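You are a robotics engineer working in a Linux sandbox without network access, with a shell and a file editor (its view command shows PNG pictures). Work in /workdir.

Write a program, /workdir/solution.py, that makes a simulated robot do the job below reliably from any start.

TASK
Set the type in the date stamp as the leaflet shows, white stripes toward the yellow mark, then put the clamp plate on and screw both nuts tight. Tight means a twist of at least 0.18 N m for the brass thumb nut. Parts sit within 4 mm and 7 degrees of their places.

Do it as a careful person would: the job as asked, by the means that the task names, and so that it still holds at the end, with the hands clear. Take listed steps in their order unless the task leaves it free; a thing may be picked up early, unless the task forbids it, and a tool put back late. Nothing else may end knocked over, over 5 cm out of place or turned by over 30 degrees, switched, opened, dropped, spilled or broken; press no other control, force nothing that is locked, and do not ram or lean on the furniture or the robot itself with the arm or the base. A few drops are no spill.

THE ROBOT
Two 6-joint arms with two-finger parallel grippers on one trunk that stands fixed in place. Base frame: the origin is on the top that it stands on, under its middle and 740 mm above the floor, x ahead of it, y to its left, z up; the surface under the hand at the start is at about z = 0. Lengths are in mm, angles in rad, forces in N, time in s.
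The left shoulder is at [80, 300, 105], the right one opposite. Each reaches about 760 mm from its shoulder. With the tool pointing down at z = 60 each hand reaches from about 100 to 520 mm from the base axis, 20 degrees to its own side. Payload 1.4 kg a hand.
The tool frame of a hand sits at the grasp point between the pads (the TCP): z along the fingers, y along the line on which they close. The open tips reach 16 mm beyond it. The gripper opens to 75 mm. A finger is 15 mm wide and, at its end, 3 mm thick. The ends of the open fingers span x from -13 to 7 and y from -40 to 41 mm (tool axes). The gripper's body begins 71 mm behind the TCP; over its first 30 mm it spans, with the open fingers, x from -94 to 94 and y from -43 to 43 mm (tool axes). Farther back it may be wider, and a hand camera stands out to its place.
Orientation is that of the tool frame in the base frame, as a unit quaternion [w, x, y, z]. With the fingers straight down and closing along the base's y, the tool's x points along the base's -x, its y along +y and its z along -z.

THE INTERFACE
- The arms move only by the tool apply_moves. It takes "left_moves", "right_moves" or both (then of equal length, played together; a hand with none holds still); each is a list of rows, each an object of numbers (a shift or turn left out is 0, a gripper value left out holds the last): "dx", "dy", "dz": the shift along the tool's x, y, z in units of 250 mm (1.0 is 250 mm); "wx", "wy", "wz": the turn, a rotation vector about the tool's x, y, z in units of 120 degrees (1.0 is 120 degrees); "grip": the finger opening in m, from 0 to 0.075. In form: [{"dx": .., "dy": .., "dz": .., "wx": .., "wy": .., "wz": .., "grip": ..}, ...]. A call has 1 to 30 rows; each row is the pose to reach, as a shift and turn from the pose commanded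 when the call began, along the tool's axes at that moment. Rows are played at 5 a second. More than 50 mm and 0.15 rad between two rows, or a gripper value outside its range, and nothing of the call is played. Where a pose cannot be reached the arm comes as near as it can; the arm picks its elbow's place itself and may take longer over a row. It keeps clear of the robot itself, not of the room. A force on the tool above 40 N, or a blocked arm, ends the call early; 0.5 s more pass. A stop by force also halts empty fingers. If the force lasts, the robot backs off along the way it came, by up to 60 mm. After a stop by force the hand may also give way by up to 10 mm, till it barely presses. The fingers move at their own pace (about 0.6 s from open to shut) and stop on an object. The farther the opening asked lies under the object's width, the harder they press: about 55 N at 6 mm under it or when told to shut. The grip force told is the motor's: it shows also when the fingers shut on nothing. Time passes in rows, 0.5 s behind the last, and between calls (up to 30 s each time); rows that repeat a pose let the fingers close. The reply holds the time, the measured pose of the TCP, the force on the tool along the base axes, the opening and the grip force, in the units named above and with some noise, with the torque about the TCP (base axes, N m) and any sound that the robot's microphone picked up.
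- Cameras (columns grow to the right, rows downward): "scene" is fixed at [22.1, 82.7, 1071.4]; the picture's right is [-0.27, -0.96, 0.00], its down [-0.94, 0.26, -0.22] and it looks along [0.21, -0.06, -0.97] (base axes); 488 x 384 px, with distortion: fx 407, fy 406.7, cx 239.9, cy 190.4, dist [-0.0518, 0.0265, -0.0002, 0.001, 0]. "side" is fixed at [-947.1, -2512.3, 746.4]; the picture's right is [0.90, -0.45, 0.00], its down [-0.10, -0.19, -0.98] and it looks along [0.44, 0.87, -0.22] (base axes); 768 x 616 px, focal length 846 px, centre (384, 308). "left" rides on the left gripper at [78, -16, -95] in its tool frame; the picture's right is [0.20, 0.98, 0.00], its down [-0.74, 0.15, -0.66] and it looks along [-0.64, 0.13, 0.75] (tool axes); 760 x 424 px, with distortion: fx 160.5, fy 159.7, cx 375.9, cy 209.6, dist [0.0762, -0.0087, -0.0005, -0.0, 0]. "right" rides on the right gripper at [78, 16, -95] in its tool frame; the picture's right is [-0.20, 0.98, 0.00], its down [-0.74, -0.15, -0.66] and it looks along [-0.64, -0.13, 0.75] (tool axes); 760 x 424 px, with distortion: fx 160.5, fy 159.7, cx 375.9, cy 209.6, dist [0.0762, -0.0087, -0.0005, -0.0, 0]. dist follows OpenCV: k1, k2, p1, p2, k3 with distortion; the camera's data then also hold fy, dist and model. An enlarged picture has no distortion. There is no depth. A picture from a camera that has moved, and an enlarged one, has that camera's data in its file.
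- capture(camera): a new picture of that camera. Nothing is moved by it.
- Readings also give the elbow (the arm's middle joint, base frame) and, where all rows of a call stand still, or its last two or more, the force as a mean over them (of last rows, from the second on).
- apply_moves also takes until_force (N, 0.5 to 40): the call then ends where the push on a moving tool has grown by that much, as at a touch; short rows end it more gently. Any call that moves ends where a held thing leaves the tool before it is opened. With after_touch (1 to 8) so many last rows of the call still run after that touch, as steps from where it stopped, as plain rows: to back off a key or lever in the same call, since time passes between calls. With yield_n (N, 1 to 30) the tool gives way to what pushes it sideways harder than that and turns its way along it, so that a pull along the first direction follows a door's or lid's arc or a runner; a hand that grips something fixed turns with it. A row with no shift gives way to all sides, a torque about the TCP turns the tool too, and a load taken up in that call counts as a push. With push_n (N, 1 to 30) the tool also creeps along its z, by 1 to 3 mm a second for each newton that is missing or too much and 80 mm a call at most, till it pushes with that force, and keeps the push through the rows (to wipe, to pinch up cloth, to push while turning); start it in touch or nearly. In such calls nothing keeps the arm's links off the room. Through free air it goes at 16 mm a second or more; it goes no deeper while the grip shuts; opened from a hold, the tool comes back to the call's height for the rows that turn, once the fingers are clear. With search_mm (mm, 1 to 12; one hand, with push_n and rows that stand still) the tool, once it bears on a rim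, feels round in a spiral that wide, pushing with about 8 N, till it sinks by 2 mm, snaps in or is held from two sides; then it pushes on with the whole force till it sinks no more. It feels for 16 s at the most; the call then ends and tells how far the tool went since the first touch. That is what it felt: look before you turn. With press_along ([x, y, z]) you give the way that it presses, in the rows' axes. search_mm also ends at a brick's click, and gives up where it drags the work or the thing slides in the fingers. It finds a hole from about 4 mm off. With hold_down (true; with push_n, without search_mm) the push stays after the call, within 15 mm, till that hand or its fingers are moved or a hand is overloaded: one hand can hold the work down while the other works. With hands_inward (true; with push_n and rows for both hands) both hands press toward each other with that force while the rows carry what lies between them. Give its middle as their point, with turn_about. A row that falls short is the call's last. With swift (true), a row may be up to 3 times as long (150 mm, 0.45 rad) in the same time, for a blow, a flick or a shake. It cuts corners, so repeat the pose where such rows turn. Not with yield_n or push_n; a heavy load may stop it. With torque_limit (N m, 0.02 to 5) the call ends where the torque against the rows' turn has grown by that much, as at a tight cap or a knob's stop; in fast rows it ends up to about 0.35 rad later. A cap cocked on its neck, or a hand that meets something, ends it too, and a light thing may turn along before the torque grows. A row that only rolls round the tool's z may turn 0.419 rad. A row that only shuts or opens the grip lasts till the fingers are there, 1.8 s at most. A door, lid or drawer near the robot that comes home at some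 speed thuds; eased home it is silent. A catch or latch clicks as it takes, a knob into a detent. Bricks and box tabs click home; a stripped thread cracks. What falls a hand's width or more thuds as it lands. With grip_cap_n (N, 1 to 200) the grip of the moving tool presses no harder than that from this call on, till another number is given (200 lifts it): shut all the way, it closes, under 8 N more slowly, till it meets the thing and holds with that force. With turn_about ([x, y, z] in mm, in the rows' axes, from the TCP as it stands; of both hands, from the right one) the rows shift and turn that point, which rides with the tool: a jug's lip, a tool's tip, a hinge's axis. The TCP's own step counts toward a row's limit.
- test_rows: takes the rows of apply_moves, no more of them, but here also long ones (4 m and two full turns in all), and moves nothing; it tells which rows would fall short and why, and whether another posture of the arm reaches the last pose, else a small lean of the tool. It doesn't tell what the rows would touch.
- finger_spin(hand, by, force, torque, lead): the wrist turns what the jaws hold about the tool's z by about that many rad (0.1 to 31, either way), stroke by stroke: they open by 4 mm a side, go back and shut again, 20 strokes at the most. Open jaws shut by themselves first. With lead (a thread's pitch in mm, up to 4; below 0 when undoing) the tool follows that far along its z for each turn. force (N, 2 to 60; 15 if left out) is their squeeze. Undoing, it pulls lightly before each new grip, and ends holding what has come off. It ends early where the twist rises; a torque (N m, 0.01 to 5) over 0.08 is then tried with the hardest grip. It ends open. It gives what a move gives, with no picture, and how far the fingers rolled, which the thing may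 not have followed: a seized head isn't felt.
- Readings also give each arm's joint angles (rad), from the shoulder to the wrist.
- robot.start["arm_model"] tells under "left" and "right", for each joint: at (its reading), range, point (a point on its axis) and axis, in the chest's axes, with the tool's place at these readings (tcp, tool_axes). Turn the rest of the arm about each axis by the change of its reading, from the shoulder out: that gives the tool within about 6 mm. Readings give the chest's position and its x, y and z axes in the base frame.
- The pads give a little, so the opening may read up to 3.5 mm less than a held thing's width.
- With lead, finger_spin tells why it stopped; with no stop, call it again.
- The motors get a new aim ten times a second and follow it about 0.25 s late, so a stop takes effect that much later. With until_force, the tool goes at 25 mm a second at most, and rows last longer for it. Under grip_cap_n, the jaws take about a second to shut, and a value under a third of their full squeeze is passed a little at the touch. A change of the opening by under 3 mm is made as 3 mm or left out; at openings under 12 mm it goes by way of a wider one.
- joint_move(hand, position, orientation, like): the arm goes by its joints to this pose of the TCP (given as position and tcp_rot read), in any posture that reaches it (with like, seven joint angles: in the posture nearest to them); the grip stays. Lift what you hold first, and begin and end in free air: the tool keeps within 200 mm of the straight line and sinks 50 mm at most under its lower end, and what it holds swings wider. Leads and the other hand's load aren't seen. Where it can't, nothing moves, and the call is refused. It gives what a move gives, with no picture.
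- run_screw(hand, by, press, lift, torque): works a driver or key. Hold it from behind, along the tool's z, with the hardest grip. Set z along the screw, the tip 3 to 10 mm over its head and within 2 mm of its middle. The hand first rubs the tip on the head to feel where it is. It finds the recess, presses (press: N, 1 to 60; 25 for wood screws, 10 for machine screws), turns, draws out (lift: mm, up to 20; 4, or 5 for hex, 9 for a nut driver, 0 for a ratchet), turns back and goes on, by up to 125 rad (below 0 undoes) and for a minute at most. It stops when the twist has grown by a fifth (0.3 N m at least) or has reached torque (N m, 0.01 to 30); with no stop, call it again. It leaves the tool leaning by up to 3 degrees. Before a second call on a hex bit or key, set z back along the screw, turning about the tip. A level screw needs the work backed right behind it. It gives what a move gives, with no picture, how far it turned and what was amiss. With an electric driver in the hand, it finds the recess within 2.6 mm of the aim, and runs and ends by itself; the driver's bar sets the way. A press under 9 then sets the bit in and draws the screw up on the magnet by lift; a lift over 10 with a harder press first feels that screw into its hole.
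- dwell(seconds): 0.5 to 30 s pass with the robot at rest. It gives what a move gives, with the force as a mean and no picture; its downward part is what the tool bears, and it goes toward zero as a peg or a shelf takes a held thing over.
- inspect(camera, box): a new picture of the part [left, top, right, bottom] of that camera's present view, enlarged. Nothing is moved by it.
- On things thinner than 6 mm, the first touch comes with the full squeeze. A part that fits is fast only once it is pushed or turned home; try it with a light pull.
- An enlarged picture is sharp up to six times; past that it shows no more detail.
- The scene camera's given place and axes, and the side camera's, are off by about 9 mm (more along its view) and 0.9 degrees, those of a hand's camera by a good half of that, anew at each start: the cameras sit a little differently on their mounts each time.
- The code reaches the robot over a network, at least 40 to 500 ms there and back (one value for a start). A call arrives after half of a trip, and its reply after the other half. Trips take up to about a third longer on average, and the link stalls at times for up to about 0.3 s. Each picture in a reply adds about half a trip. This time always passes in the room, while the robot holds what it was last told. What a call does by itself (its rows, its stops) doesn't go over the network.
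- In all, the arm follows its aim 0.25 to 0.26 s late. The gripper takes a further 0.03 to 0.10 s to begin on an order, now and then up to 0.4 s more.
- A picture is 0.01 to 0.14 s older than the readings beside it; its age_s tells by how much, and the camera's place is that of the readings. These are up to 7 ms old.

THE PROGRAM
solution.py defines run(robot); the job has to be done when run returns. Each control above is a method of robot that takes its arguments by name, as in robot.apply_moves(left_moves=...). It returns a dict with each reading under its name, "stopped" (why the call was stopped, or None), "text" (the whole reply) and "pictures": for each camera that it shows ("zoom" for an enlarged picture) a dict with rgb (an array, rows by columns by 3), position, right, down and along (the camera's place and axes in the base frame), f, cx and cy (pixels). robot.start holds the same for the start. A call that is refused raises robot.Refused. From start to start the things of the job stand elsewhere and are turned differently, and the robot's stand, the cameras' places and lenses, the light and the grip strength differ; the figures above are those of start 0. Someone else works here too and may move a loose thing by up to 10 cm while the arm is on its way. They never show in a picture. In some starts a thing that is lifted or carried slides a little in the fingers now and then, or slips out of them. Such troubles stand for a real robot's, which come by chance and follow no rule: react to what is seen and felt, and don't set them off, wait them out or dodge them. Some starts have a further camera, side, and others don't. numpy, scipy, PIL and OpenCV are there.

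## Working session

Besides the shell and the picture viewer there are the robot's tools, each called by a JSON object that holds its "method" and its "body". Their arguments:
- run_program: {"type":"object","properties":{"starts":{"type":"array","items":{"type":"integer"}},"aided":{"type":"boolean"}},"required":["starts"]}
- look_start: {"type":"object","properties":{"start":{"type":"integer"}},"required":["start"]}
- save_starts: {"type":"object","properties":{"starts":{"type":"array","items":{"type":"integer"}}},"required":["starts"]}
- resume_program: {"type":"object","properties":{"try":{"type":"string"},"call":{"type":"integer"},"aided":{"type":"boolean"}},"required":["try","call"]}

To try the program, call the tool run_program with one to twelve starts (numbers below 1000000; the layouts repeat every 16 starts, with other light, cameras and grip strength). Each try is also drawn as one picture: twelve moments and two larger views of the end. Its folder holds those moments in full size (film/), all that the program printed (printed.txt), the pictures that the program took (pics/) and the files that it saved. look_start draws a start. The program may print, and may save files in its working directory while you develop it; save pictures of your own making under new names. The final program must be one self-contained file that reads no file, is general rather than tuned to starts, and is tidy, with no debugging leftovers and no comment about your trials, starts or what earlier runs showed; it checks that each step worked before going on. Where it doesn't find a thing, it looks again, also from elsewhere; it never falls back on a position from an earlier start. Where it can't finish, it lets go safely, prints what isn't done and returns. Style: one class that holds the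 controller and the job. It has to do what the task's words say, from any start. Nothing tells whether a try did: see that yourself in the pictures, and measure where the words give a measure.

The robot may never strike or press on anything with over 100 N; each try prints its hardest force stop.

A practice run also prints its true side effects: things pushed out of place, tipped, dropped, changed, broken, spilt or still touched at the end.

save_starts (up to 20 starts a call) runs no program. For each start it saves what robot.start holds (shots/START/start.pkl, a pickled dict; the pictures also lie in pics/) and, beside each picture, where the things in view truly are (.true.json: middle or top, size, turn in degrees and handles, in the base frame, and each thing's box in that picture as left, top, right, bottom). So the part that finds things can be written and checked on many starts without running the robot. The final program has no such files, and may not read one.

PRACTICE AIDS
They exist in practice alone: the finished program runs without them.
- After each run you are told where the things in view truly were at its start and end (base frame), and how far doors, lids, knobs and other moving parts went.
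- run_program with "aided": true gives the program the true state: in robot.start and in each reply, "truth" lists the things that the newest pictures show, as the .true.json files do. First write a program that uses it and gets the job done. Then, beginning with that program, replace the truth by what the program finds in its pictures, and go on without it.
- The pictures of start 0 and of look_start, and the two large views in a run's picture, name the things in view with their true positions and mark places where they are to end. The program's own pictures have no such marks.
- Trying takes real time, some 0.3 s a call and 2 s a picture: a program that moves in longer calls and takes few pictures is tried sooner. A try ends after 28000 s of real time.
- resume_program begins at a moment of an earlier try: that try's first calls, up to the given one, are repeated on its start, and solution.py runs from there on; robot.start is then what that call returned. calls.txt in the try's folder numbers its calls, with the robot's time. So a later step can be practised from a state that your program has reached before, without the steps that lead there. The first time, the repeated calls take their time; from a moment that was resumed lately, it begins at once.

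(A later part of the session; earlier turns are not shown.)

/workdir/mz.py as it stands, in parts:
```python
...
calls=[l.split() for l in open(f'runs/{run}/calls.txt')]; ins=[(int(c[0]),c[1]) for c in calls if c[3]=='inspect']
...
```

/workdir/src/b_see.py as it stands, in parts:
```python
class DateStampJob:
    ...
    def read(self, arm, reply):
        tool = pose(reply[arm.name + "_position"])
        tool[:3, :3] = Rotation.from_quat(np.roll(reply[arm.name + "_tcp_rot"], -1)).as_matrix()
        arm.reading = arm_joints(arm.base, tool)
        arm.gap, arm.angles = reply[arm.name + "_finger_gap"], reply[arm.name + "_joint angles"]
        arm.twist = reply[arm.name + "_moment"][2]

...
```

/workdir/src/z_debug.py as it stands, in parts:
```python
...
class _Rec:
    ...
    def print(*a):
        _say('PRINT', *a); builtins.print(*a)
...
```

{"method": "run_program", "body": {"starts": [284,285,286,287,291,295,296,297,300,301,302,303], "aided": false}}

```text
start 284: the program ran to its end; ended at 991 s after 725 calls; force stops 0; side effects: none; picture: runs/081_start284/film.png
truly, at the start (base frame, mm): type holder middle [116.0, -144.0, 24.0], turned 172.0 degrees; red word block middle [150.0, -6.0, 17.0], turned 123.0 degrees; red day block middle [168.0, -221.0, 17.0], turned 119.0 degrees; red month block middle [135.0, 120.0, 17.0], turned 163.0 degrees; red year block middle [235.0, -321.0, 17.0], turned -62.0 degrees; blue word block middle [345.0, -209.0, 17.0], turned -148.0 degrees; blue day block middle [316.0, 261.0, 17.0], turned -150.0 degrees; blue month block middle [203.0, 108.0, 17.0], turned 71.0 degrees; blue year block middle [228.0, 457.0, 17.0], turned -54.0 degrees; clamp plate middle [281.0, 87.0, 4.0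], turned 82.0 degrees; brass thumb nut middle [390.0, 326.0, 7.0], turned -111.0 degrees; brass thumb nut middle [284.0, -128.0, 7.0], turned 15.0 degrees; date stamp leaflet middle [529.0, 50.0, 133.0], turned -90.0 degrees
truly, at the end (base frame, mm): type holder middle [115.0, -145.0, 24.0], turned 173.0 degrees; red word block middle [73.0, -154.0, 37.0], turned 173.0 degrees; red day block middle [105.0, -159.0, 37.0], turned 173.0 degrees; red month block middle [129.0, -162.0, 37.0], turned 173.0 degrees; red year block middle [160.0, -166.0, 37.0], turned 173.0 degrees; blue day block middle [108.0, -129.0, 37.0], turned 173.0 degrees; blue month block middle [132.0, -132.0, 37.0], turned 173.0 degrees; blue year block middle [164.0, -137.0, 37.0], turned 173.0 degrees; clamp plate middle [114.0, -145.0, 34.0], turned -7.0 degrees; brass thumb nut middle [12.0, -132.0, 45.0], turned 109.0 degrees; brass thumb nut middle [219.0, -159.0, 45.0], turned -169.0 degrees; date stamp leaflet middle [529.0, 50.0, 133.0], turned -90.0 degrees
Trouble: the red year block doesn't go into its slot.
Trouble: the red year block doesn't go into its slot.
The type is set and both nuts are tight.

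start 285: the program ran to its end; ended at 961 s after 549 calls; force stops 0; side effects: none; picture: runs/081_start285/film.png
truly, at the start (base frame, mm): type holder middle [258.0, 166.0, 24.0], turned -135.0 degrees; red word block middle [451.0, 472.0, 17.0], turned -43.0 degrees; red day block middle [448.0, 143.0, 17.0], turned 43.0 degrees; red month block middle [198.0, 364.0, 17.0], turned -168.0 degrees; red year block middle [141.0, 59.0, 17.0], turned 164.0 degrees; blue word block middle [162.0, -107.0, 17.0], turned 89.0 degrees; blue day block middle [348.0, 366.0, 17.0], turned 101.0 degrees; blue month block middle [287.0, -17.0, 17.0], turned -113.0 degrees; blue year block middle [392.0, 292.0, 17.0], turned 133.0 degrees; clamp plate middle [301.0, 94.0, 4.0], turned -133.0 degrees; brass thumb nut middle [430.0, 196.0, 7.0], turned -24.0 degrees; brass thumb nut middle [36.0, 88.0, 7.0], turned 59.0 degrees; date stamp leaflet middle [480.0, -56.0, 133.0], turned -135.0 degrees
truly, at the end (base frame, mm): type holder middle [258.0, 166.0, 24.0], turned -135.0 degrees; red word block middle [239.0, 126.0, 37.0], turned -135.0 degrees; red day block middle [263.0, 150.0, 37.0], turned -135.0 degrees; red month block middle [279.0, 167.0, 37.0], turned -135.0 degrees; red year block middle [302.0, 189.0, 37.0], turned -135.0 degrees; blue word block middle [218.0, 148.0, 37.0], turned -135.0 degrees; blue day block middle [241.0, 170.0, 37.0], turned -135.0 degrees; blue month block middle [257.0, 187.0, 37.0], turned -135.0 degrees; blue year block middle [280.0, 210.0, 37.0], turned -135.0 degrees; clamp plate middle [257.0, 166.0, 34.0], turned 45.0 degrees; brass thumb nut middle [332.0, 239.0, 45.0], turned -38.0 degrees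; brass thumb nut middle [184.0, 93.0, 45.0], turned 96.0 degrees; date stamp leaflet middle [480.0, -56.0, 133.0], turned -135.0 degrees
The type is set and both nuts are tight.

start 286: the program ran to its end; ended at 1112 s after 650 calls; force stops 0; side effects: none; picture: runs/081_start286/film.png
truly, at the start (base frame, mm): type holder middle [329.0, 166.0, 24.0], turned -135.0 degrees; red word block middle [474.0, 499.0, 17.0], turned -97.0 degrees; red day block middle [169.0, 245.0, 17.0], turned -35.0 degrees; red month block middle [438.0, 341.0, 17.0], turned -10.0 degrees; red year block middle [115.0, 121.0, 17.0], turned 54.0 degrees; blue word block middle [239.0, -74.0, 17.0], turned -125.0 degrees; blue day block middle [655.0, 198.0, 17.0], turned 113.0 degrees; blue month block middle [264.0, -224.0, 17.0], turned -110.0 degrees; blue year block middle [270.0, 394.0, 17.0], turned -39.0 degrees; clamp plate middle [372.0, 88.0, 4.0], turned -137.0 degrees; brass thumb nut middle [604.0, 442.0, 7.0], turned -95.0 degrees; brass thumb nut middle [313.0, 274.0, 7.0], turned 135.0 degrees; date stamp leaflet middle [486.0, -55.0, 133.0], turned -127.0 degrees
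truly, at the end (base frame, mm): type holder middle [333.0, 163.0, 24.0], turned -138.0 degrees; red word block middle [312.0, 125.0, 37.0], turned -138.0 degrees; red day block middle [337.0, 146.0, 37.0], turned -138.0 degrees; red month block middle [354.0, 162.0, 37.0], turned -138.0 degrees; red year block middle [378.0, 183.0, 37.0], turned -138.0 degrees; blue word block middle [293.0, 147.0, 37.0], turned -138.0 degrees; blue day block middle [317.0, 169.0, 37.0], turned -138.0 degrees; blue month block middle [335.0, 185.0, 37.0], turned -138.0 degrees; blue year block middle [359.0, 206.0, 37.0], turned -138.0 degrees; clamp plate middle [334.0, 164.0, 34.0], turned -138.0 degrees; brass thumb nut middle [411.0, 233.0, 45.0], turned -143.0 degrees; brass thumb nut middle [256.0, 94.0, 45.0], turned -123.0 degrees; date stamp leaflet middle [486.0, -55.0, 133.0], turned -127.0 degrees
Trouble: the blue day block has been moved.
Trouble: the blue day block isn't where it was.
The type is set and both nuts are tight.

start 287: the program ran to its end; ended at 839 s after 546 calls; force stops 0; side effects: none; picture: runs/081_start287/film.png
truly, at the start (base frame, mm): type holder middle [294.0, 296.0, 24.0], turned -65.0 degrees; red word block middle [483.0, 168.0, 17.0], turned 37.0 degrees; red day block middle [111.0, -100.0, 17.0], turned -27.0 degrees; red month block middle [414.0, 351.0, 17.0], turned 51.0 degrees; red year block middle [89.0, 140.0, 17.0], turned 142.0 degrees; blue word block middle [268.0, 83.0, 17.0], turned 135.0 degrees; blue day block middle [460.0, 314.0, 17.0], turned -85.0 degrees; blue month block middle [217.0, 222.0, 17.0], turned 76.0 degrees; blue year block middle [676.0, 283.0, 17.0], turned 94.0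 degrees; clamp plate middle [329.0, 24.0, 4.0], turned -127.0 degrees; brass thumb nut middle [508.0, 235.0, 7.0], turned -58.0 degrees; brass thumb nut middle [201.0, 55.0, 7.0], turned -67.0 degrees; date stamp leaflet middle [480.0, -57.0, 133.0], turned -136.0 degrees
truly, at the end (base frame, mm): type holder middle [294.0, 296.0, 24.0], turned -65.0 degrees; red word block middle [325.0, 266.0, 37.0], turned -65.0 degrees; red day block middle [311.0, 295.0, 37.0], turned -65.0 degrees; red month block middle [301.0, 317.0, 37.0], turned -65.0 degrees; red year block middle [287.0, 346.0, 37.0], turned -65.0 degrees; blue word block middle [297.0, 253.0, 37.0], turned -65.0 degrees; blue day block middle [283.0, 283.0, 37.0], turned -65.0 degrees; blue month block middle [274.0, 304.0, 37.0], turned -65.0 degrees; blue year block middle [260.0, 333.0, 37.0], turned -65.0 degrees; clamp plate middle [294.0, 296.0, 34.0], turned 115.0 degrees; brass thumb nut middle [250.0, 390.0, 45.0], turned 173.0 degrees; brass thumb nut middle [339.0, 202.0, 45.0], turned 152.0 degrees; date stamp leaflet middle [480.0, -57.0, 133.0], turned -136.0 degrees
Trouble: the blue year block has been moved.
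The type is set and both nuts are tight.

start 291: the program ran to its end; ended at 1092 s after 710 calls; force stops 0; side effects: none; picture: runs/081_start291/film.png
truly, at the start (base frame, mm): type holder middle [297.0, 127.0, 24.0], turned 99.0 degrees; red word block middle [583.0, -64.0, 17.0], turned -137.0 degrees; red day block middle [127.0, 75.0, 17.0], turned -154.0 degrees; red month block middle [505.0, -55.0, 17.0], turned -148.0 degrees; red year block middle [486.0, -5.0, 17.0], turned 143.0 degrees; blue word block middle [468.0, 103.0, 17.0], turned 99.0 degrees; blue day block middle [331.0, -36.0, 17.0], turned 157.0 degrees; blue month block middle [33.0, 81.0, 17.0], turned 108.0 degrees; blue year block middle [676.0, 32.0, 17.0], turned 144.0 degrees; clamp plate middle [345.0, -118.0, 4.0], turned 175.0 degrees; brass thumb nut middle [524.0, -174.0, 7.0], turned -98.0 degrees; brass thumb nut middle [-7.0, -152.0, 7.0], turned -97.0 degrees; date stamp leaflet middle [374.0, -349.0, 133.0], turned -179.0 degrees
truly, at the end (base frame, mm): type holder middle [295.0, 127.0, 24.0], turned 101.0 degrees; red word block middle [273.0, 164.0, 37.0], turned 101.0 degrees; red day block middle [279.0, 132.0, 37.0], turned 101.0 degrees; red month block middle [283.0, 109.0, 37.0], turned 101.0 degrees; red year block middle [289.0, 77.0, 37.0], turned 101.0 degrees; blue word block middle [301.0, 170.0, 37.0], turned 101.0 degrees; blue day block middle [308.0, 138.0, 37.0], turned 101.0 degrees; blue month block middle [312.0, 115.0, 37.0], turned 101.0 degrees; blue year block middle [318.0, 84.0, 37.0], turned 101.0 degrees; clamp plate middle [296.0, 126.0, 34.0], turned 101.0 degrees; brass thumb nut middle [314.0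, 25.0, 45.0], turned -137.0 degrees; brass thumb nut middle [276.0, 229.0, 45.0], turned -36.0 degrees; date stamp leaflet middle [374.0, -349.0, 133.0], turned -179.0 degrees
Trouble: there is no room to take the nut 2.
The type is set and both nuts are tight.

start 295: the program ran to its end; ended at 1094 s after 757 calls; force stops 0; side effects: none; picture: runs/081_start295/film.png
truly, at the start (base frame, mm): type holder middle [383.0, -32.0, 24.0], turned -178.0 degrees; red word block middle [651.0, -168.0, 17.0], turned 151.0 degrees; red day block middle [194.0, -153.0, 17.0], turned -83.0 degrees; red month block middle [497.0, 130.0, 17.0], turned 163.0 degrees; red year block middle [91.0, 24.0, 17.0], turned 91.0 degrees; blue word block middle [304.0, -192.0, 17.0], turned -168.0 degrees; blue day block middle [317.0, 137.0, 17.0], turned 40.0 degrees; blue month block middle [-11.0, -107.0, 17.0], turned -124.0 degrees; blue year block middle [634.0, 89.0, 17.0], turned -45.0 degrees; clamp plate middle [414.0, -128.0, 4.0], turned -179.0 degrees; brass thumb nut middle [722.0, -10.0, 7.0], turned -40.0 degrees; brass thumb nut middle [206.0, -30.0, 7.0], turned 167.0 degrees; date stamp leaflet middle [383.0, -343.0, 133.0], turned -177.0 degrees
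truly, at the end (base frame, mm): type holder middle [384.0, -31.0, 24.0], turned -178.0 degrees; red word block middle [343.0, -48.0, 37.0], turned -178.0 degrees; red day block middle [376.0, -46.0, 37.0], turned -178.0 degrees; red month block middle [399.0, -45.0, 37.0], turned -178.0 degrees; red year block middle [431.0, -44.0, 37.0], turned -178.0 degrees; blue word block middle [342.0, -18.0, 37.0], turned -178.0 degrees; blue day block middle [375.0, -17.0, 37.0], turned -178.0 degrees; blue month block middle [398.0, -15.0, 37.0], turned -178.0 degrees; blue year block middle [430.0, -14.0, 37.0], turned -178.0 degrees; clamp plate middle [384.0, -31.0, 34.0], turned -178.0 degrees; brass thumb nut middle [280.0, -35.0, 45.0], turned 165.0 degrees; brass thumb nut middle [488.0, -27.0, 45.0], turned 117.0 degrees; date stamp leaflet middle [383.0, -343.0, 133.0], turned -177.0 degrees
Trouble: the red month block isn't where it was.
Trouble: the blue year block isn't where it was.
The type is set and both nuts are tight.

start 296: the program ran to its end; ended at 998 s after 686 calls; force stops 0; side effects: none; picture: runs/081_start296/film.png
truly, at the start (base frame, mm): type holder middle [252.0, 220.0, 24.0], turned -178.0 degrees; red word block middle [345.0, 345.0, 17.0], turned -37.0 degrees; red day block middle [269.0, -150.0, 17.0], turned -23.0 degrees; red month block middle [339.0, 415.0, 17.0], turned 143.0 degrees; red year block middle [413.0, 317.0, 17.0], turned -19.0 degrees; blue word block middle [145.0, 26.0, 17.0], turned -90.0 degrees; blue day block middle [536.0, 379.0, 17.0], turned -167.0 degrees; blue month block middle [194.0, -31.0, 17.0], turned 152.0 degrees; blue year block middle [588.0, 426.0, 17.0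], turned -28.0 degrees; clamp plate middle [441.0, 57.0, 4.0], turned 46.0 degrees; brass thumb nut middle [527.0, 290.0, 7.0], turned -5.0 degrees; brass thumb nut middle [293.0, 16.0, 7.0], turned -46.0 degrees; date stamp leaflet middle [551.0, -56.0, 133.0], turned -135.0 degrees
truly, at the end (base frame, mm): type holder middle [257.0, 203.0, 24.0], turned -179.0 degrees; red word block middle [215.0, 187.0, 37.0], turned -179.0 degrees; red day block middle [249.0, 188.0, 37.0], turned -179.0 degrees; red month block middle [272.0, 188.0, 37.0], turned -179.0 degrees; red year block middle [304.0, 189.0, 37.0], turned -179.0 degrees; blue word block middle [215.0, 217.0, 37.0], turned -179.0 degrees; blue day block middle [249.0, 218.0, 37.0], turned -179.0 degrees; blue month block middle [272.0, 218.0, 37.0], turned -179.0 degrees; blue year block middle [305.0, 219.0, 37.0], turned -180.0 degrees; clamp plate middle [257.0, 203.0, 34.0], turned -179.0 degrees; brass thumb nut middle [153.0, 201.0, 45.0], turned 128.0 degrees; brass thumb nut middle [361.0, 205.0, 45.0], turned 171.0 degrees; date stamp leaflet middle [551.0, -56.0, 133.0], turned -135.0 degrees
The type is set and both nuts are tight.

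start 297: the program ran to its end; ended at 1077 s after 627 calls; force stops 0; side effects: none; picture: runs/081_start297/film.png
truly, at the start (base frame, mm): type holder middle [239.0, 195.0, 24.0], turned 171.0 degrees; red word block middle [407.0, 290.0, 17.0], turned 118.0 degrees; red day block middle [516.0, 106.0, 17.0], turned -95.0 degrees; red month block middle [579.0, 315.0, 17.0], turned 27.0 degrees; red year block middle [307.0, -41.0, 17.0], turned -63.0 degrees; blue word block middle [145.0, -122.0, 17.0], turned -23.0 degrees; blue day block middle [445.0, 327.0, 17.0], turned 71.0 degrees; blue month block middle [272.0, -83.0, 17.0], turned 94.0 degrees; blue year block middle [660.0, 355.0, 17.0], turned -71.0 degrees; clamp plate middle [412.0, 111.0, 4.0], turned -127.0 degrees; brass thumb nut middle [522.0, 226.0, 7.0], turned 13.0 degrees; brass thumb nut middle [152.0, 52.0, 7.0], turned 21.0 degrees; date stamp leaflet middle [551.0, -56.0, 133.0], turned -135.0 degrees
truly, at the end (base frame, mm): type holder middle [245.0, 173.0, 24.0], turned 170.0 degrees; red word block middle [201.0, 166.0, 37.0], turned 170.0 degrees; red day block middle [233.0, 160.0, 37.0], turned 170.0 degrees; red month block middle [256.0, 156.0, 37.0], turned 170.0 degrees; red year block middle [288.0, 150.0, 37.0], turned 170.0 degrees; blue word block middle [206.0, 196.0, 37.0], turned 170.0 degrees; blue day block middle [238.0, 190.0, 37.0], turned 170.0 degrees; blue month block middle [261.0, 185.0, 37.0], turned 170.0 degrees; blue year block middle [293.0, 180.0, 37.0], turned 170.0 degrees; clamp plate middle [245.0, 173.0, 34.0], turned -10.0 degrees; brass thumb nut middle [347.0, 155.0, 45.0], turned -11.0 degrees; brass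 thumb nut middle [142.0, 192.0, 45.0], turned 58.0 degrees; date stamp leaflet middle [551.0, -56.0, 133.0], turned -135.0 degrees
Trouble: the red year block isn't where it was.
Trouble: the left arm stopped short.
The type is set and both nuts are tight.

start 300: the program ran to its end; ended at 834 s after 588 calls; force stops 0; side effects: none; picture: runs/081_start300/film.png
truly, at the start (base frame, mm): type holder middle [116.0, -144.0, 24.0], turned 172.0 degrees; red word block middle [150.0, -6.0, 17.0], turned 123.0 degrees; red day block middle [168.0, -221.0, 17.0], turned 119.0 degrees; red month block middle [135.0, 120.0, 17.0], turned 163.0 degrees; red year block middle [235.0, -321.0, 17.0], turned -62.0 degrees; blue word block middle [345.0, -209.0, 17.0], turned -148.0 degrees; blue day block middle [316.0, 261.0, 17.0], turned -150.0 degrees; blue month block middle [203.0, 108.0, 17.0], turned 71.0 degrees; blue year block middle [228.0, 457.0, 17.0], turned -54.0 degrees; clamp plate middle [281.0, 87.0, 4.0], turned 82.0 degrees; brass thumb nut middle [390.0, 326.0, 7.0], turned -111.0 degrees; brass thumb nut middle [284.0, -128.0, 7.0], turned 15.0 degrees; date stamp leaflet middle [529.0, 50.0, 133.0], turned -90.0 degrees
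truly, at the end (base frame, mm): type holder middle [116.0, -146.0, 24.0], turned 172.0 degrees; red word block middle [72.0, -155.0, 37.0], turned 172.0 degrees; red day block middle [105.0, -160.0, 37.0], turned 172.0 degrees; red month block middle [128.0, -163.0, 37.0], turned 172.0 degrees; red year block middle [160.0, -167.0, 37.0], turned 172.0 degrees; blue word block middle [77.0, -126.0, 37.0], turned 172.0 degrees; blue day block middle [109.0, -130.0, 37.0], turned 172.0 degrees; blue month block middle [133.0, -133.0, 37.0], turned 172.0 degrees; blue year block middle [164.0, -138.0, 37.0], turned 172.0 degrees; clamp plate middle [116.0, -146.0, 34.0], turned -7.0 degrees; brass thumb nut middle [13.0, -132.0, 45.0], turned 114.0 degrees; brass thumb nut middle [219.0, -160.0, 45.0], turned -150.0 degrees; date stamp leaflet middle [529.0, 50.0, 133.0], turned -90.0 degrees
The type is set and both nuts are tight.

start 301: the program ran to its end; ended at 973 s after 564 calls; force stops 0; side effects: none; picture: runs/081_start301/film.png
truly, at the start (base frame, mm): type holder middle [258.0, 166.0, 24.0], turned -135.0 degrees; red word block middle [451.0, 472.0, 17.0], turned -43.0 degrees; red day block middle [448.0, 143.0, 17.0], turned 43.0 degrees; red month block middle [198.0, 364.0, 17.0], turned -168.0 degrees; red year block middle [141.0, 59.0, 17.0], turned 164.0 degrees; blue word block middle [162.0, -107.0, 17.0], turned 89.0 degrees; blue day block middle [348.0, 366.0, 17.0], turned 101.0 degrees; blue month block middle [287.0, -17.0, 17.0], turned -113.0 degrees; blue year block middle [392.0, 292.0, 17.0], turned 133.0 degrees; clamp plate middle [301.0, 94.0, 4.0], turned -133.0 degrees; brass thumb nut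 middle [430.0, 196.0, 7.0], turned -24.0 degrees; brass thumb nut middle [36.0, 88.0, 7.0], turned 59.0 degrees; date stamp leaflet middle [480.0, -56.0, 133.0], turned -135.0 degrees
truly, at the end (base frame, mm): type holder middle [258.0, 166.0, 24.0], turned -135.0 degrees; red word block middle [240.0, 127.0, 37.0], turned -135.0 degrees; red day block middle [263.0, 150.0, 37.0], turned -135.0 degrees; red month block middle [279.0, 167.0, 37.0], turned -135.0 degrees; red year block middle [302.0, 190.0, 37.0], turned -135.0 degrees; blue word block middle [217.0, 148.0, 37.0], turned -135.0 degrees; blue day block middle [241.0, 171.0, 37.0], turned -135.0 degrees; blue month block middle [258.0, 187.0, 37.0], turned -135.0 degrees; blue year block middle [280.0, 210.0, 37.0], turned -135.0 degrees; clamp plate middle [257.0, 167.0, 34.0], turned -135.0 degrees; brass thumb nut middle [184.0, 93.0, 45.0], turned -82.0 degrees; brass thumb nut middle [332.0, 240.0, 45.0], turned 132.0 degrees; date stamp leaflet middle [480.0, -56.0, 133.0], turned -135.0 degrees
Trouble: the blue month block isn't where it was.
The type is set and both nuts are tight.

start 302: the program ran to its end; ended at 1004 s after 690 calls; force stops 0; side effects: none; picture: runs/081_start302/film.png
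truly, at the start (base frame, mm): type holder middle [329.0, 166.0, 24.0], turned -135.0 degrees; red word block middle [474.0, 499.0, 17.0], turned -97.0 degrees; red day block middle [169.0, 245.0, 17.0], turned -35.0 degrees; red month block middle [438.0, 341.0, 17.0], turned -10.0 degrees; red year block middle [115.0, 121.0, 17.0], turned 54.0 degrees; blue word block middle [239.0, -74.0, 17.0], turned -125.0 degrees; blue day block middle [655.0, 198.0, 17.0], turned 113.0 degrees; blue month block middle [264.0, -224.0, 17.0], turned -110.0 degrees; blue year block middle [270.0, 394.0, 17.0], turned -39.0 degrees; clamp plate middle [372.0, 88.0, 4.0], turned -137.0 degrees; brass thumb nut middle [604.0, 442.0, 7.0], turned -95.0 degrees; brass thumb nut middle [313.0, 274.0, 7.0], turned 135.0 degrees; date stamp leaflet middle [486.0, -55.0, 133.0], turned -127.0 degrees
truly, at the end (base frame, mm): type holder middle [329.0, 166.0, 24.0], turned -135.0 degrees; red word block middle [311.0, 125.0, 37.0], turned -135.0 degrees; red day block middle [333.0, 149.0, 37.0], turned -135.0 degrees; red month block middle [350.0, 166.0, 37.0], turned -135.0 degrees; red year block middle [373.0, 188.0, 37.0], turned -135.0 degrees; blue word block middle [290.0, 147.0, 37.0], turned -135.0 degrees; blue day block middle [313.0, 170.0, 37.0], turned -135.0 degrees; blue month block middle [329.0, 187.0, 37.0], turned -135.0 degrees; blue year block middle [352.0, 210.0, 37.0], turned -135.0 degrees; clamp plate middle [330.0, 166.0, 34.0], turned -135.0 degrees; brass thumb nut middle [256.0, 91.0, 45.0], turned -177.0 degrees; brass thumb nut middle [402.0, 240.0, 45.0], turned -151.0 degrees; date stamp leaflet middle [486.0, -55.0, 133.0], turned -127.0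 degrees
Trouble: the blue day block has been moved.
Trouble: the blue day block has been moved.
Trouble: the blue day block wasn't gripped as planned.
Trouble: a pose is out of the left arm's reach.
Trouble: the blue day block wasn't gripped as planned.
Trouble: the blue day block isn't where it was.
The type is set and both nuts are tight.

start 303: the program ran to its end; ended at 1039 s after 715 calls; force stops 0; side effects: none; picture: runs/081_start303/film.png
truly, at the start (base frame, mm): type holder middle [294.0, 296.0, 24.0], turned -65.0 degrees; red word block middle [483.0, 168.0, 17.0], turned 37.0 degrees; red day block middle [111.0, -100.0, 17.0], turned -27.0 degrees; red month block middle [414.0, 351.0, 17.0], turned 51.0 degrees; red year block middle [89.0, 140.0, 17.0], turned 142.0 degrees; blue word block middle [268.0, 83.0, 17.0], turned 135.0 degrees; blue day block middle [460.0, 314.0, 17.0], turned -85.0 degrees; blue month block middle [217.0, 222.0, 17.0], turned 76.0 degrees; blue year block middle [676.0, 283.0, 17.0], turned 94.0 degrees; clamp plate middle [329.0, 24.0, 4.0], turned -127.0 degrees; brass thumb nut middle [508.0, 235.0, 7.0], turned -58.0 degrees; brass thumb nut middle [201.0, 55.0, 7.0], turned -67.0 degrees; date stamp leaflet middle [480.0, -57.0, 133.0], turned -136.0 degrees
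truly, at the end (base frame, mm): type holder middle [294.0, 296.0, 24.0], turned -64.0 degrees; red word block middle [325.0, 266.0, 37.0], turned -64.0 degrees; red day block middle [311.0, 296.0, 37.0], turned -64.0 degrees; red month block middle [301.0, 317.0, 37.0], turned -64.0 degrees; red year block middle [287.0, 346.0, 37.0], turned -64.0 degrees; blue word block middle [298.0, 254.0, 37.0], turned -64.0 degrees; blue day block middle [284.0, 283.0, 37.0], turned -64.0 degrees; blue month block middle [274.0, 304.0, 37.0], turned -64.0 degrees; blue year block middle [260.0, 333.0, 37.0], turned -64.0 degrees; clamp plate middle [293.0, 296.0, 34.0], turned 116.0 degrees; brass thumb nut middle [339.0, 202.0, 45.0], turned 132.0 degrees; brass thumb nut middle [249.0, 390.0, 45.0], turned 14.0 degrees; date stamp leaflet middle [480.0, -57.0, 133.0], turned -136.0 degrees
Trouble: the red day block isn't where it was.
Trouble: the blue year block isn't in the fingers as it should be.
Trouble: the blue year block isn't in the fingers as it should be.
Trouble: the blue year block isn't in the fingers as it should be.
Trouble: the blue word block isn't in the fingers as it should be.
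Trouble: the blue word block isn't in the fingers as it should be.
The type is set and both nuts are tight.
```

```bash
cd /workdir && ls runs/081_start284/pics | grep png | tail -12; ls runs/081_start284/pics | grep -c png; ls runs/081_start284/film; cat mz.py; grep -n "isn't in the fingers" -B22 -A4 solution.py | head -90
```

```text
714_zoom.png
719_zoom.png
725_zoom.png
730_zoom.png
735_zoom.png
740_zoom.png
746_zoom.png
751_zoom.png
756_zoom.png
761_zoom.png
778_zoom.png
779_zoom.png
260
00_0s.png
01_37s.png
02_75s.png
03_110s.png
04_156s.png
05_228s.png
06_350s.png
07_485s.png
08_641s.png
09_750s.png
10_883s.png
11_991s.png
import sys,glob,cv2,numpy as np
run,a,b=sys.argv[1],int(sys.argv[2]),int(sys.argv[3]); step=int(sys.argv[4]) if len(sys.argv)>4 else 1
calls=[l.split() for l in open(f'runs/{run}/calls.txt')]; ins=[(int(c[0]),c[1]) for c in calls if c[3]=='inspect']
pics=sorted(glob.glob(f'runs/{run}/pics/*_zoom.png'),key=lambda f:int(f.split('/')[-1].split('_')[0])); print(len(ins),len(pics))
ims=[]
for (n,t),f in list(zip(ins,pics)):
    if a<=n<=b:
        im=cv2.imread(f); h,w=im.shape[:2]; s=min(400/w,250/h); im=cv2.resize(im,(int(w*s),int(h*s)),interpolation=cv2.INTER_AREA); c=np.zeros((250,400,3),np.uint8); c[:im.shape[0],:im.shape[1]]=im
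        cv2.putText(c,f'{n} {t}s {f.split("/")[-1][:3]}',(4,16),0,.5,(0,255,255),1); ims.append(c)
ims=ims[::step][:20]; ims+=[np.zeros((250,400,3),np.uint8)]*(-len(ims)%4)
cv2.imwrite('mz.png',np.vstack([np.hstack(ims[i:i+4]) for i in range(0,len(ims),4)]))
1694-    def take_hold(self, arm, part):
1695-        """The pads centre what they grip and turn it square to the closing line."""
1696-        local = inv(self.where(arm)) @ self.where(part)
1697-        closing = local[1, :3]
1698-        axis = unit(closing * (1, 1, 0)) if part in self.nuts else np.rint(closing)
1699-        centre = carry(local, [part.shape.centre])[0] * (1, 0, 1)
1700-        squaring = pose(centre, np.cross(local[:3, :3] @ axis, Y)) @ pose(-local[:3, 3])
1701-        place = self.where(arm) @ squaring @ local @ pose(-part.shape.centre)
1702-        self.attach(part, arm, place, (1.5, 0.5, 1.5, 0.01, 0.03, 0.01))
1703-        arm.held, arm.width, arm.doubts = part, arm.gap, 0
1704-
1705-    def check_hold(self, arm):
1706-        """See how the part sits in the fingers now: it may have slid."""
1707-        part = arm.held
1708-        if arm.gap > arm.width - 4:
1709-            view = self.close_up(arm.name, part)
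1710-            for slide in (0.5, 4):
1711-                self.loosen(part, slide * np.array([1, 0.1, 1, 0.003, 0.03, 0.003]))
1712-                if self.track(part, view):
1713-                    arm.doubts = 0
1714-                    return
1715-        arm.doubts += 1
1716:        raise RuntimeError(f"the {part.name} isn't in the fingers as it should be")
1717-
1718-    def release(self, arm, parent, place, deviations, gap):
1719-        self.attach(arm.held, parent, place, deviations)
1720-        arm.held = None
```

View /workdir/runs/081_start284/film.png

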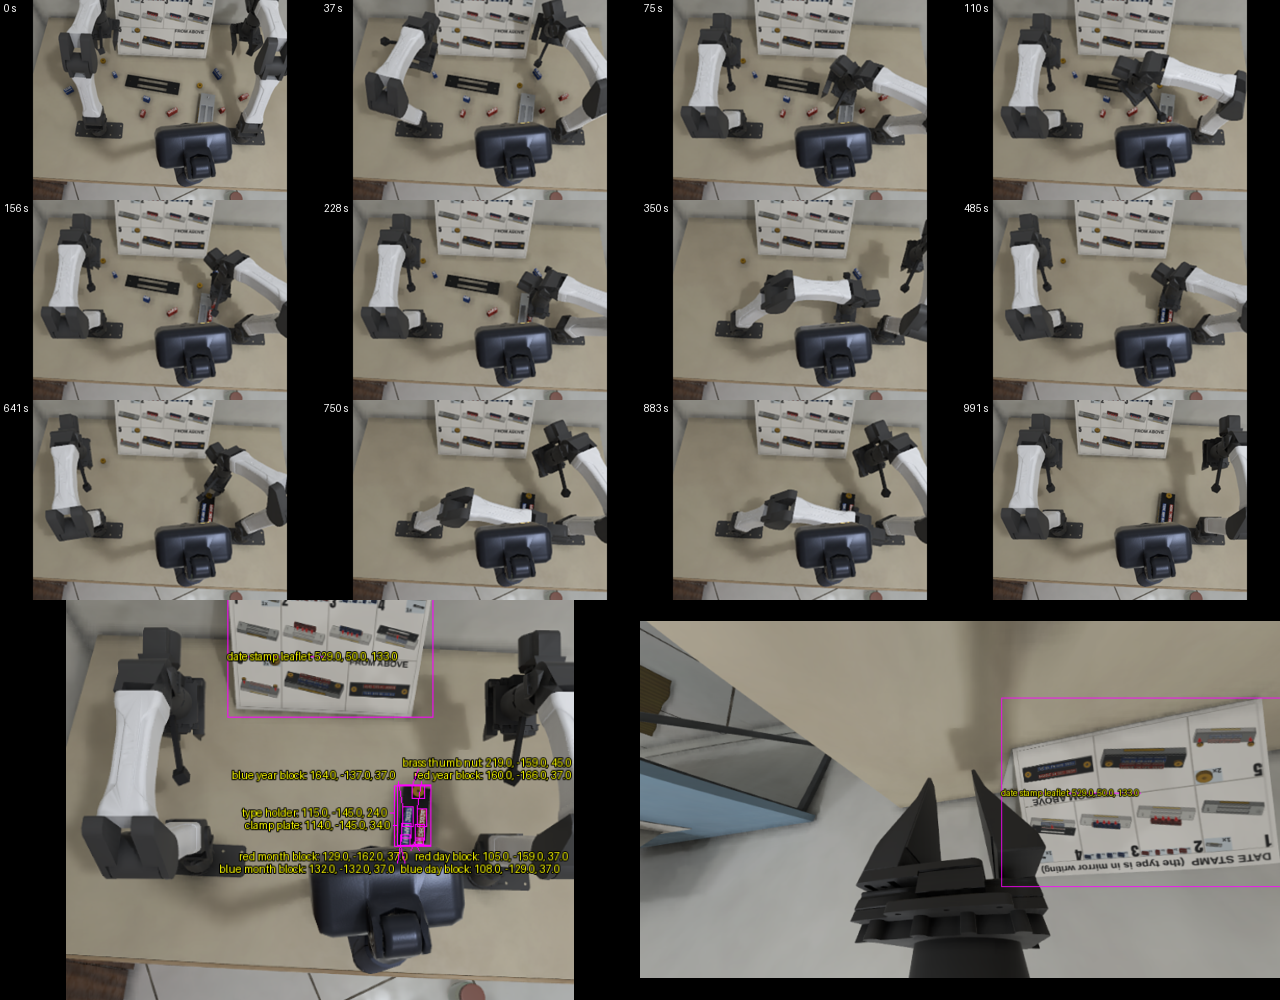

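```bash
cd /workdir && python3 mz.py 081_start284 440 725 3 && cp mz.png mz284.png && python3 - <<'E'
import re
L=open('runs/081_start303/calls.txt').read().splitlines()
print(len(L))
E
python3 mz.py 081_start303 200 480 6 && cp mz.png mz303.png
```

```text
256 256
715
228 228
```

View /workdir/mz284.png

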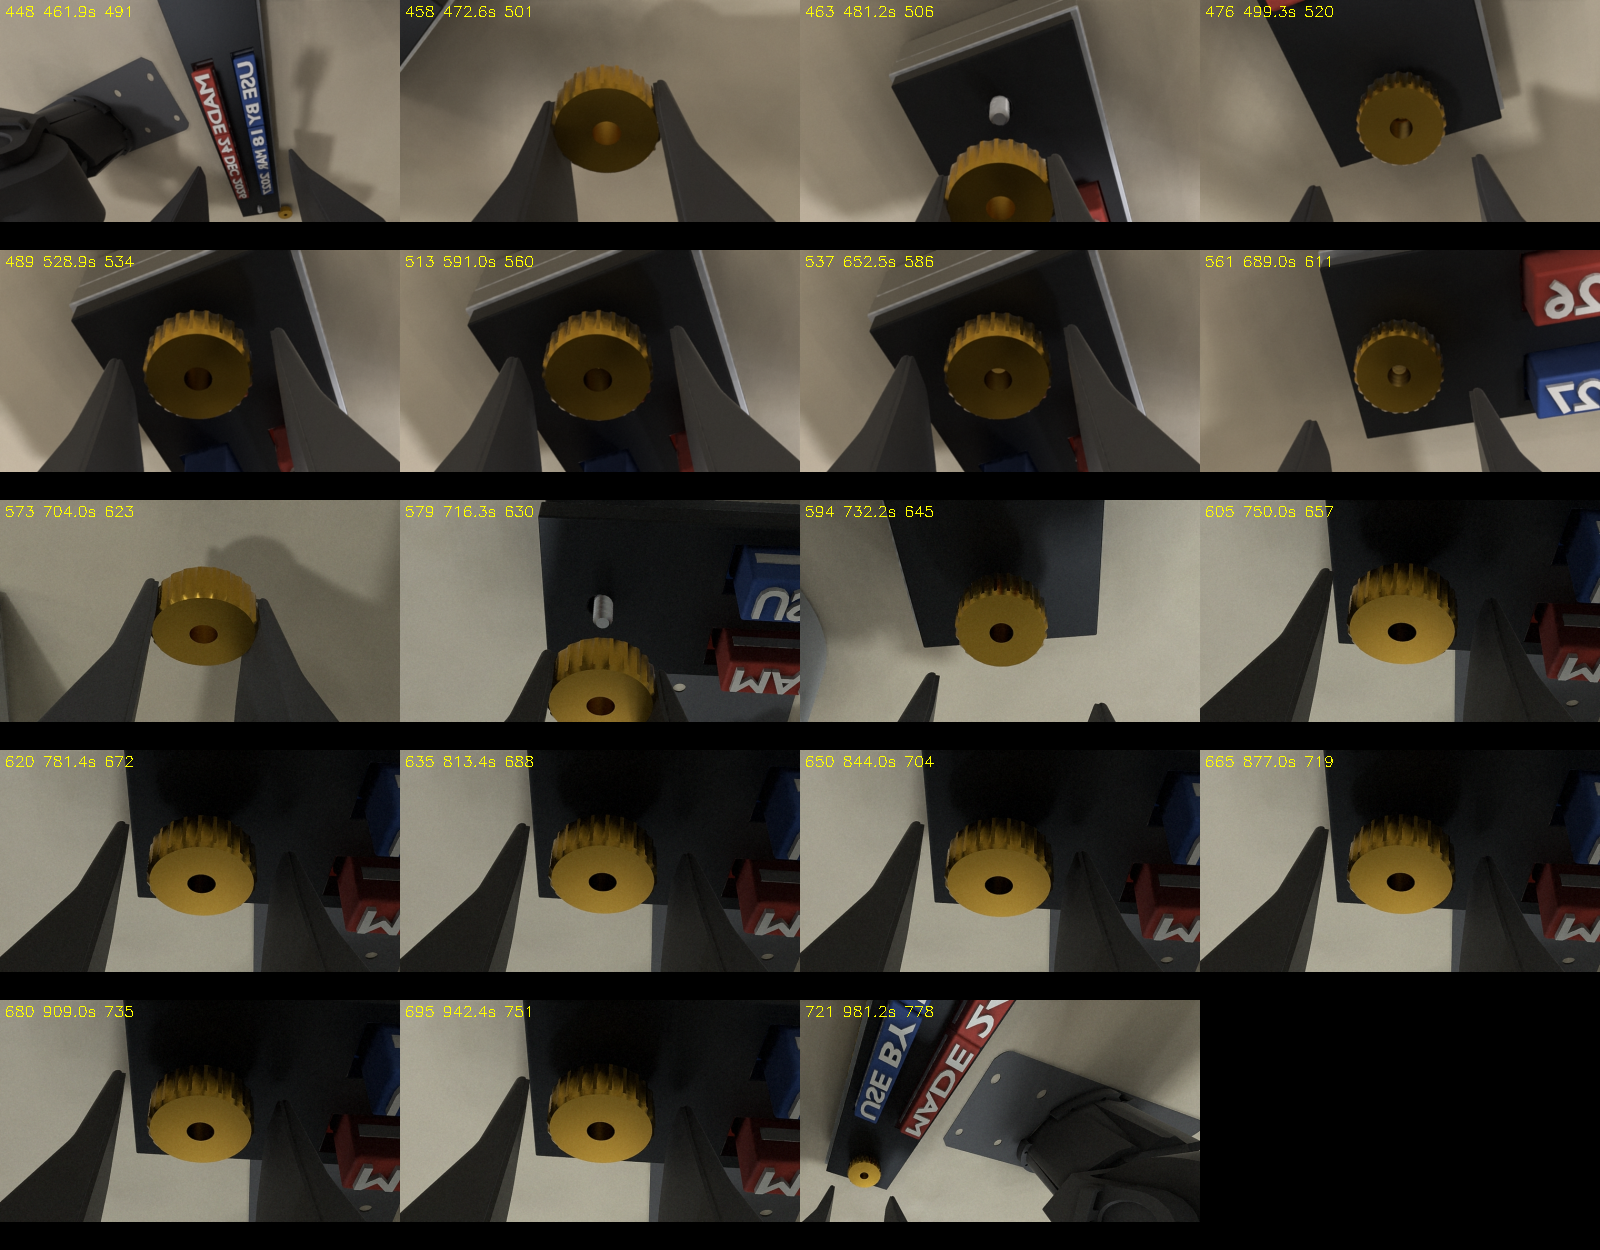

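```bash
cd /workdir && grep -n "joint_move\|inspect" runs/081_start303/calls.txt | sed -n 1,400p | awk '{print $1,$2,$4}' | cut -d: -f2 | tr '\n' ';' | cut -c1-3500; python3 mz.py 081_start303 215 420 4 && cp mz.png mz303.png; grep -n "def recover" -A32 solution.py
```

```text
1 0.2 inspect;2 0.8 inspect;3 1.7 inspect;4 1.9 inspect;5 2.2 inspect;6 2.4 inspect;7 3.1 inspect;8 3.4 inspect;9 3.6 inspect;10 3.9 inspect;11 4.3 inspect;12 4.7 inspect;13 5.1 inspect;14 5.4 inspect;15 5.6 inspect;16 5.8 inspect;17 6.0 inspect;18 6.2 inspect;19 7.1 joint_move;21 9.3 joint_move;23 11.2 inspect;24 11.7 inspect;25 12.0 inspect;26 12.3 inspect;27 12.5 inspect;28 12.8 inspect;29 13.0 inspect;30 13.2 inspect;31 13.4 inspect;32 13.5 inspect;34 16.1 inspect;35 16.8 inspect;36 17.1 inspect;38 20.4 inspect;39 20.6 inspect;40 21.1 inspect;41 21.6 inspect;42 22.1 inspect;43 22.4 inspect;45 25.7 inspect;46 25.9 inspect;47 26.5 inspect;48 26.9 inspect;49 27.2 inspect;52 32.8 inspect;53 33.0 inspect;54 33.2 inspect;55 33.5 inspect;56 33.9 inspect;58 37.0 inspect;59 37.2 inspect;60 37.5 inspect;61 38.1 inspect;62 38.5 inspect;63 39.0 inspect;69 56.0 inspect;71 57.5 inspect;72 57.7 inspect;73 57.9 inspect;74 58.0 inspect;75 58.2 inspect;78 66.2 inspect;79 66.4 inspect;80 66.5 inspect;81 66.7 inspect;83 69.1 inspect;87 76.8 inspect;89 78.2 inspect;95 84.2 inspect;98 88.7 inspect;99 89.0 inspect;102 92.0 inspect;108 97.7 inspect;109 98.0 inspect;111 102.3 inspect;113 104.0 inspect;120 110.5 inspect;122 115.4 inspect;123 115.7 inspect;126 118.4 inspect;135 138.1 inspect;136 138.4 inspect;138 141.4 inspect;140 142.7 inspect;146 148.5 inspect;149 154.9 inspect;150 155.2 inspect;153 158.1 inspect;165 172.6 inspect;166 172.9 inspect;168 176.0 inspect;170 177.7 inspect;177 184.3 inspect;179 188.2 inspect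;180 188.5 inspect;183 191.4 inspect;190 198.3 inspect;191 198.5 inspect;193 200.3 inspect;195 201.9 inspect;203 209.2 inspect;205 211.6 inspect;206 211.8 inspect;209 214.9 inspect;217 222.4 inspect;218 222.7 inspect;220 227.6 inspect;222 229.2 inspect;228 235.4 inspect;230 240.7 inspect;231 240.9 inspect;234 243.5 inspect;241 250.1 inspect;242 250.4 inspect;244 253.2 inspect;246 256.1 inspect;248 257.6 inspect;256 265.1 inspect;259 272.0 inspect;267 290.9 inspect;269 292.2 inspect;275 298.1 inspect;279 313.5 inspect;282 318.3 inspect;291 333.4 inspect;293 334.9 inspect;300 341.6 inspect;304 350.2 inspect;307 355.1 inspect;316 367.2 inspect;317 367.3 inspect;318 367.5 inspect;319 367.6 inspect;320 367.8 inspect;323 374.3 inspect;324 374.5 inspect;327 383.1 inspect;329 384.7 inspect;335 390.3 inspect;338 395.8 inspect;347 409.3 inspect;349 411.1 inspect;355 416.8 inspect;359 424.8 inspect;368 437.7 inspect;370 439.2 inspect;376 445.0 inspect;380 452.1 inspect;381 452.3 inspect;384 455.4 inspect;395 469.8 inspect;396 470.1 inspect;399 476.2 inspect;401 477.6 inspect;407 483.2 inspect;410 489.3 inspect;411 489.6 inspect;413 490.6 inspect;414 490.9 inspect;423 506.7 inspect;424 506.9 inspect;425 507.1 inspect;426 507.2 inspect;427 507.4 inspect;429 512.7 inspect;430 512.9 inspect;432 514.5 inspect;434 516.4 inspect;436 518.0 inspect;443 524.8 inspect;446 530.0 inspect;447 530.3 inspect;450 533.1 inspect;458 540.5 inspect;459 540.8 inspect;461 545.0 inspect;462 545.3 inspect;464 549.4 inspect;465 549.6 inspect;467 551.1 inspect;468 551.4 inspect;470 555.4 inspect;472 556.8 inspect;478 563.1 inspect;480 568.0 inspect;481 568.2 inspect;483 570.3 inspect;490 578.5 inspect;492 581.9 inspect;494 583.5 inspect;501 590.4 inspect;504 598.3 inspect;505 598.6 inspect;506 598.9 inspect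;508 600.4 inspect;521 619.6 inspect;522 619.8 inspect;525 626.5 inspect;526 626.7 inspect;535 650.0 inspect;543 669.7 inspect;551 689.6 inspect;559 708.9 inspect;567 730.0 insp
228 228
2138:    def recover(self, arm):
2139-        """After a mishap: get clear, and find out whether the hand still holds its part."""
2140-        if arm.held is not None and abs(arm.gap - arm.width) > 4:
2141-            self.lose(arm.held)
2142-            arm.held = None
2143-        if arm.held is None and 3 < arm.gap < 66 and self.where(arm)[2, 3] < 85:
2144-            self.grip(arm, arm.gap + 6)
2145-        if self.where(arm)[2, 3] < 85:
2146-            self.rise(arm, 90 - self.where(arm)[2, 3])
2147-        self.regain(arm)
2148-
2149-    def persist(self, step, *arguments):
2150-        """Take a step, beginning it anew after a mishap; it is left out if it keeps failing."""
2151-        for troubles in range(5):
2152-            try:
2153-                for arm in self.arms * (troubles > 0):
2154-                    self.recover(arm)
2155-                step(*arguments)
2156-                return
2157-            except RuntimeError as trouble:
2158-                print(f"Trouble: {trouble}.")
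2159-
2160-    def advance(self, part):
2161-        """Take the next step that brings a part toward its seat."""
2162-        self.locate(part)
2163-        if part in self.nuts and self.on_stud(part):
2164-            self.tighten(part)
2165-            return
2166-        if part in self.nuts and self.shift_due:
2167-            self.shift_holder()
2168-        move, arm = self.plan(part), part.parent
2169-        if arm not in self.arms:
2170-            if move is None:
```

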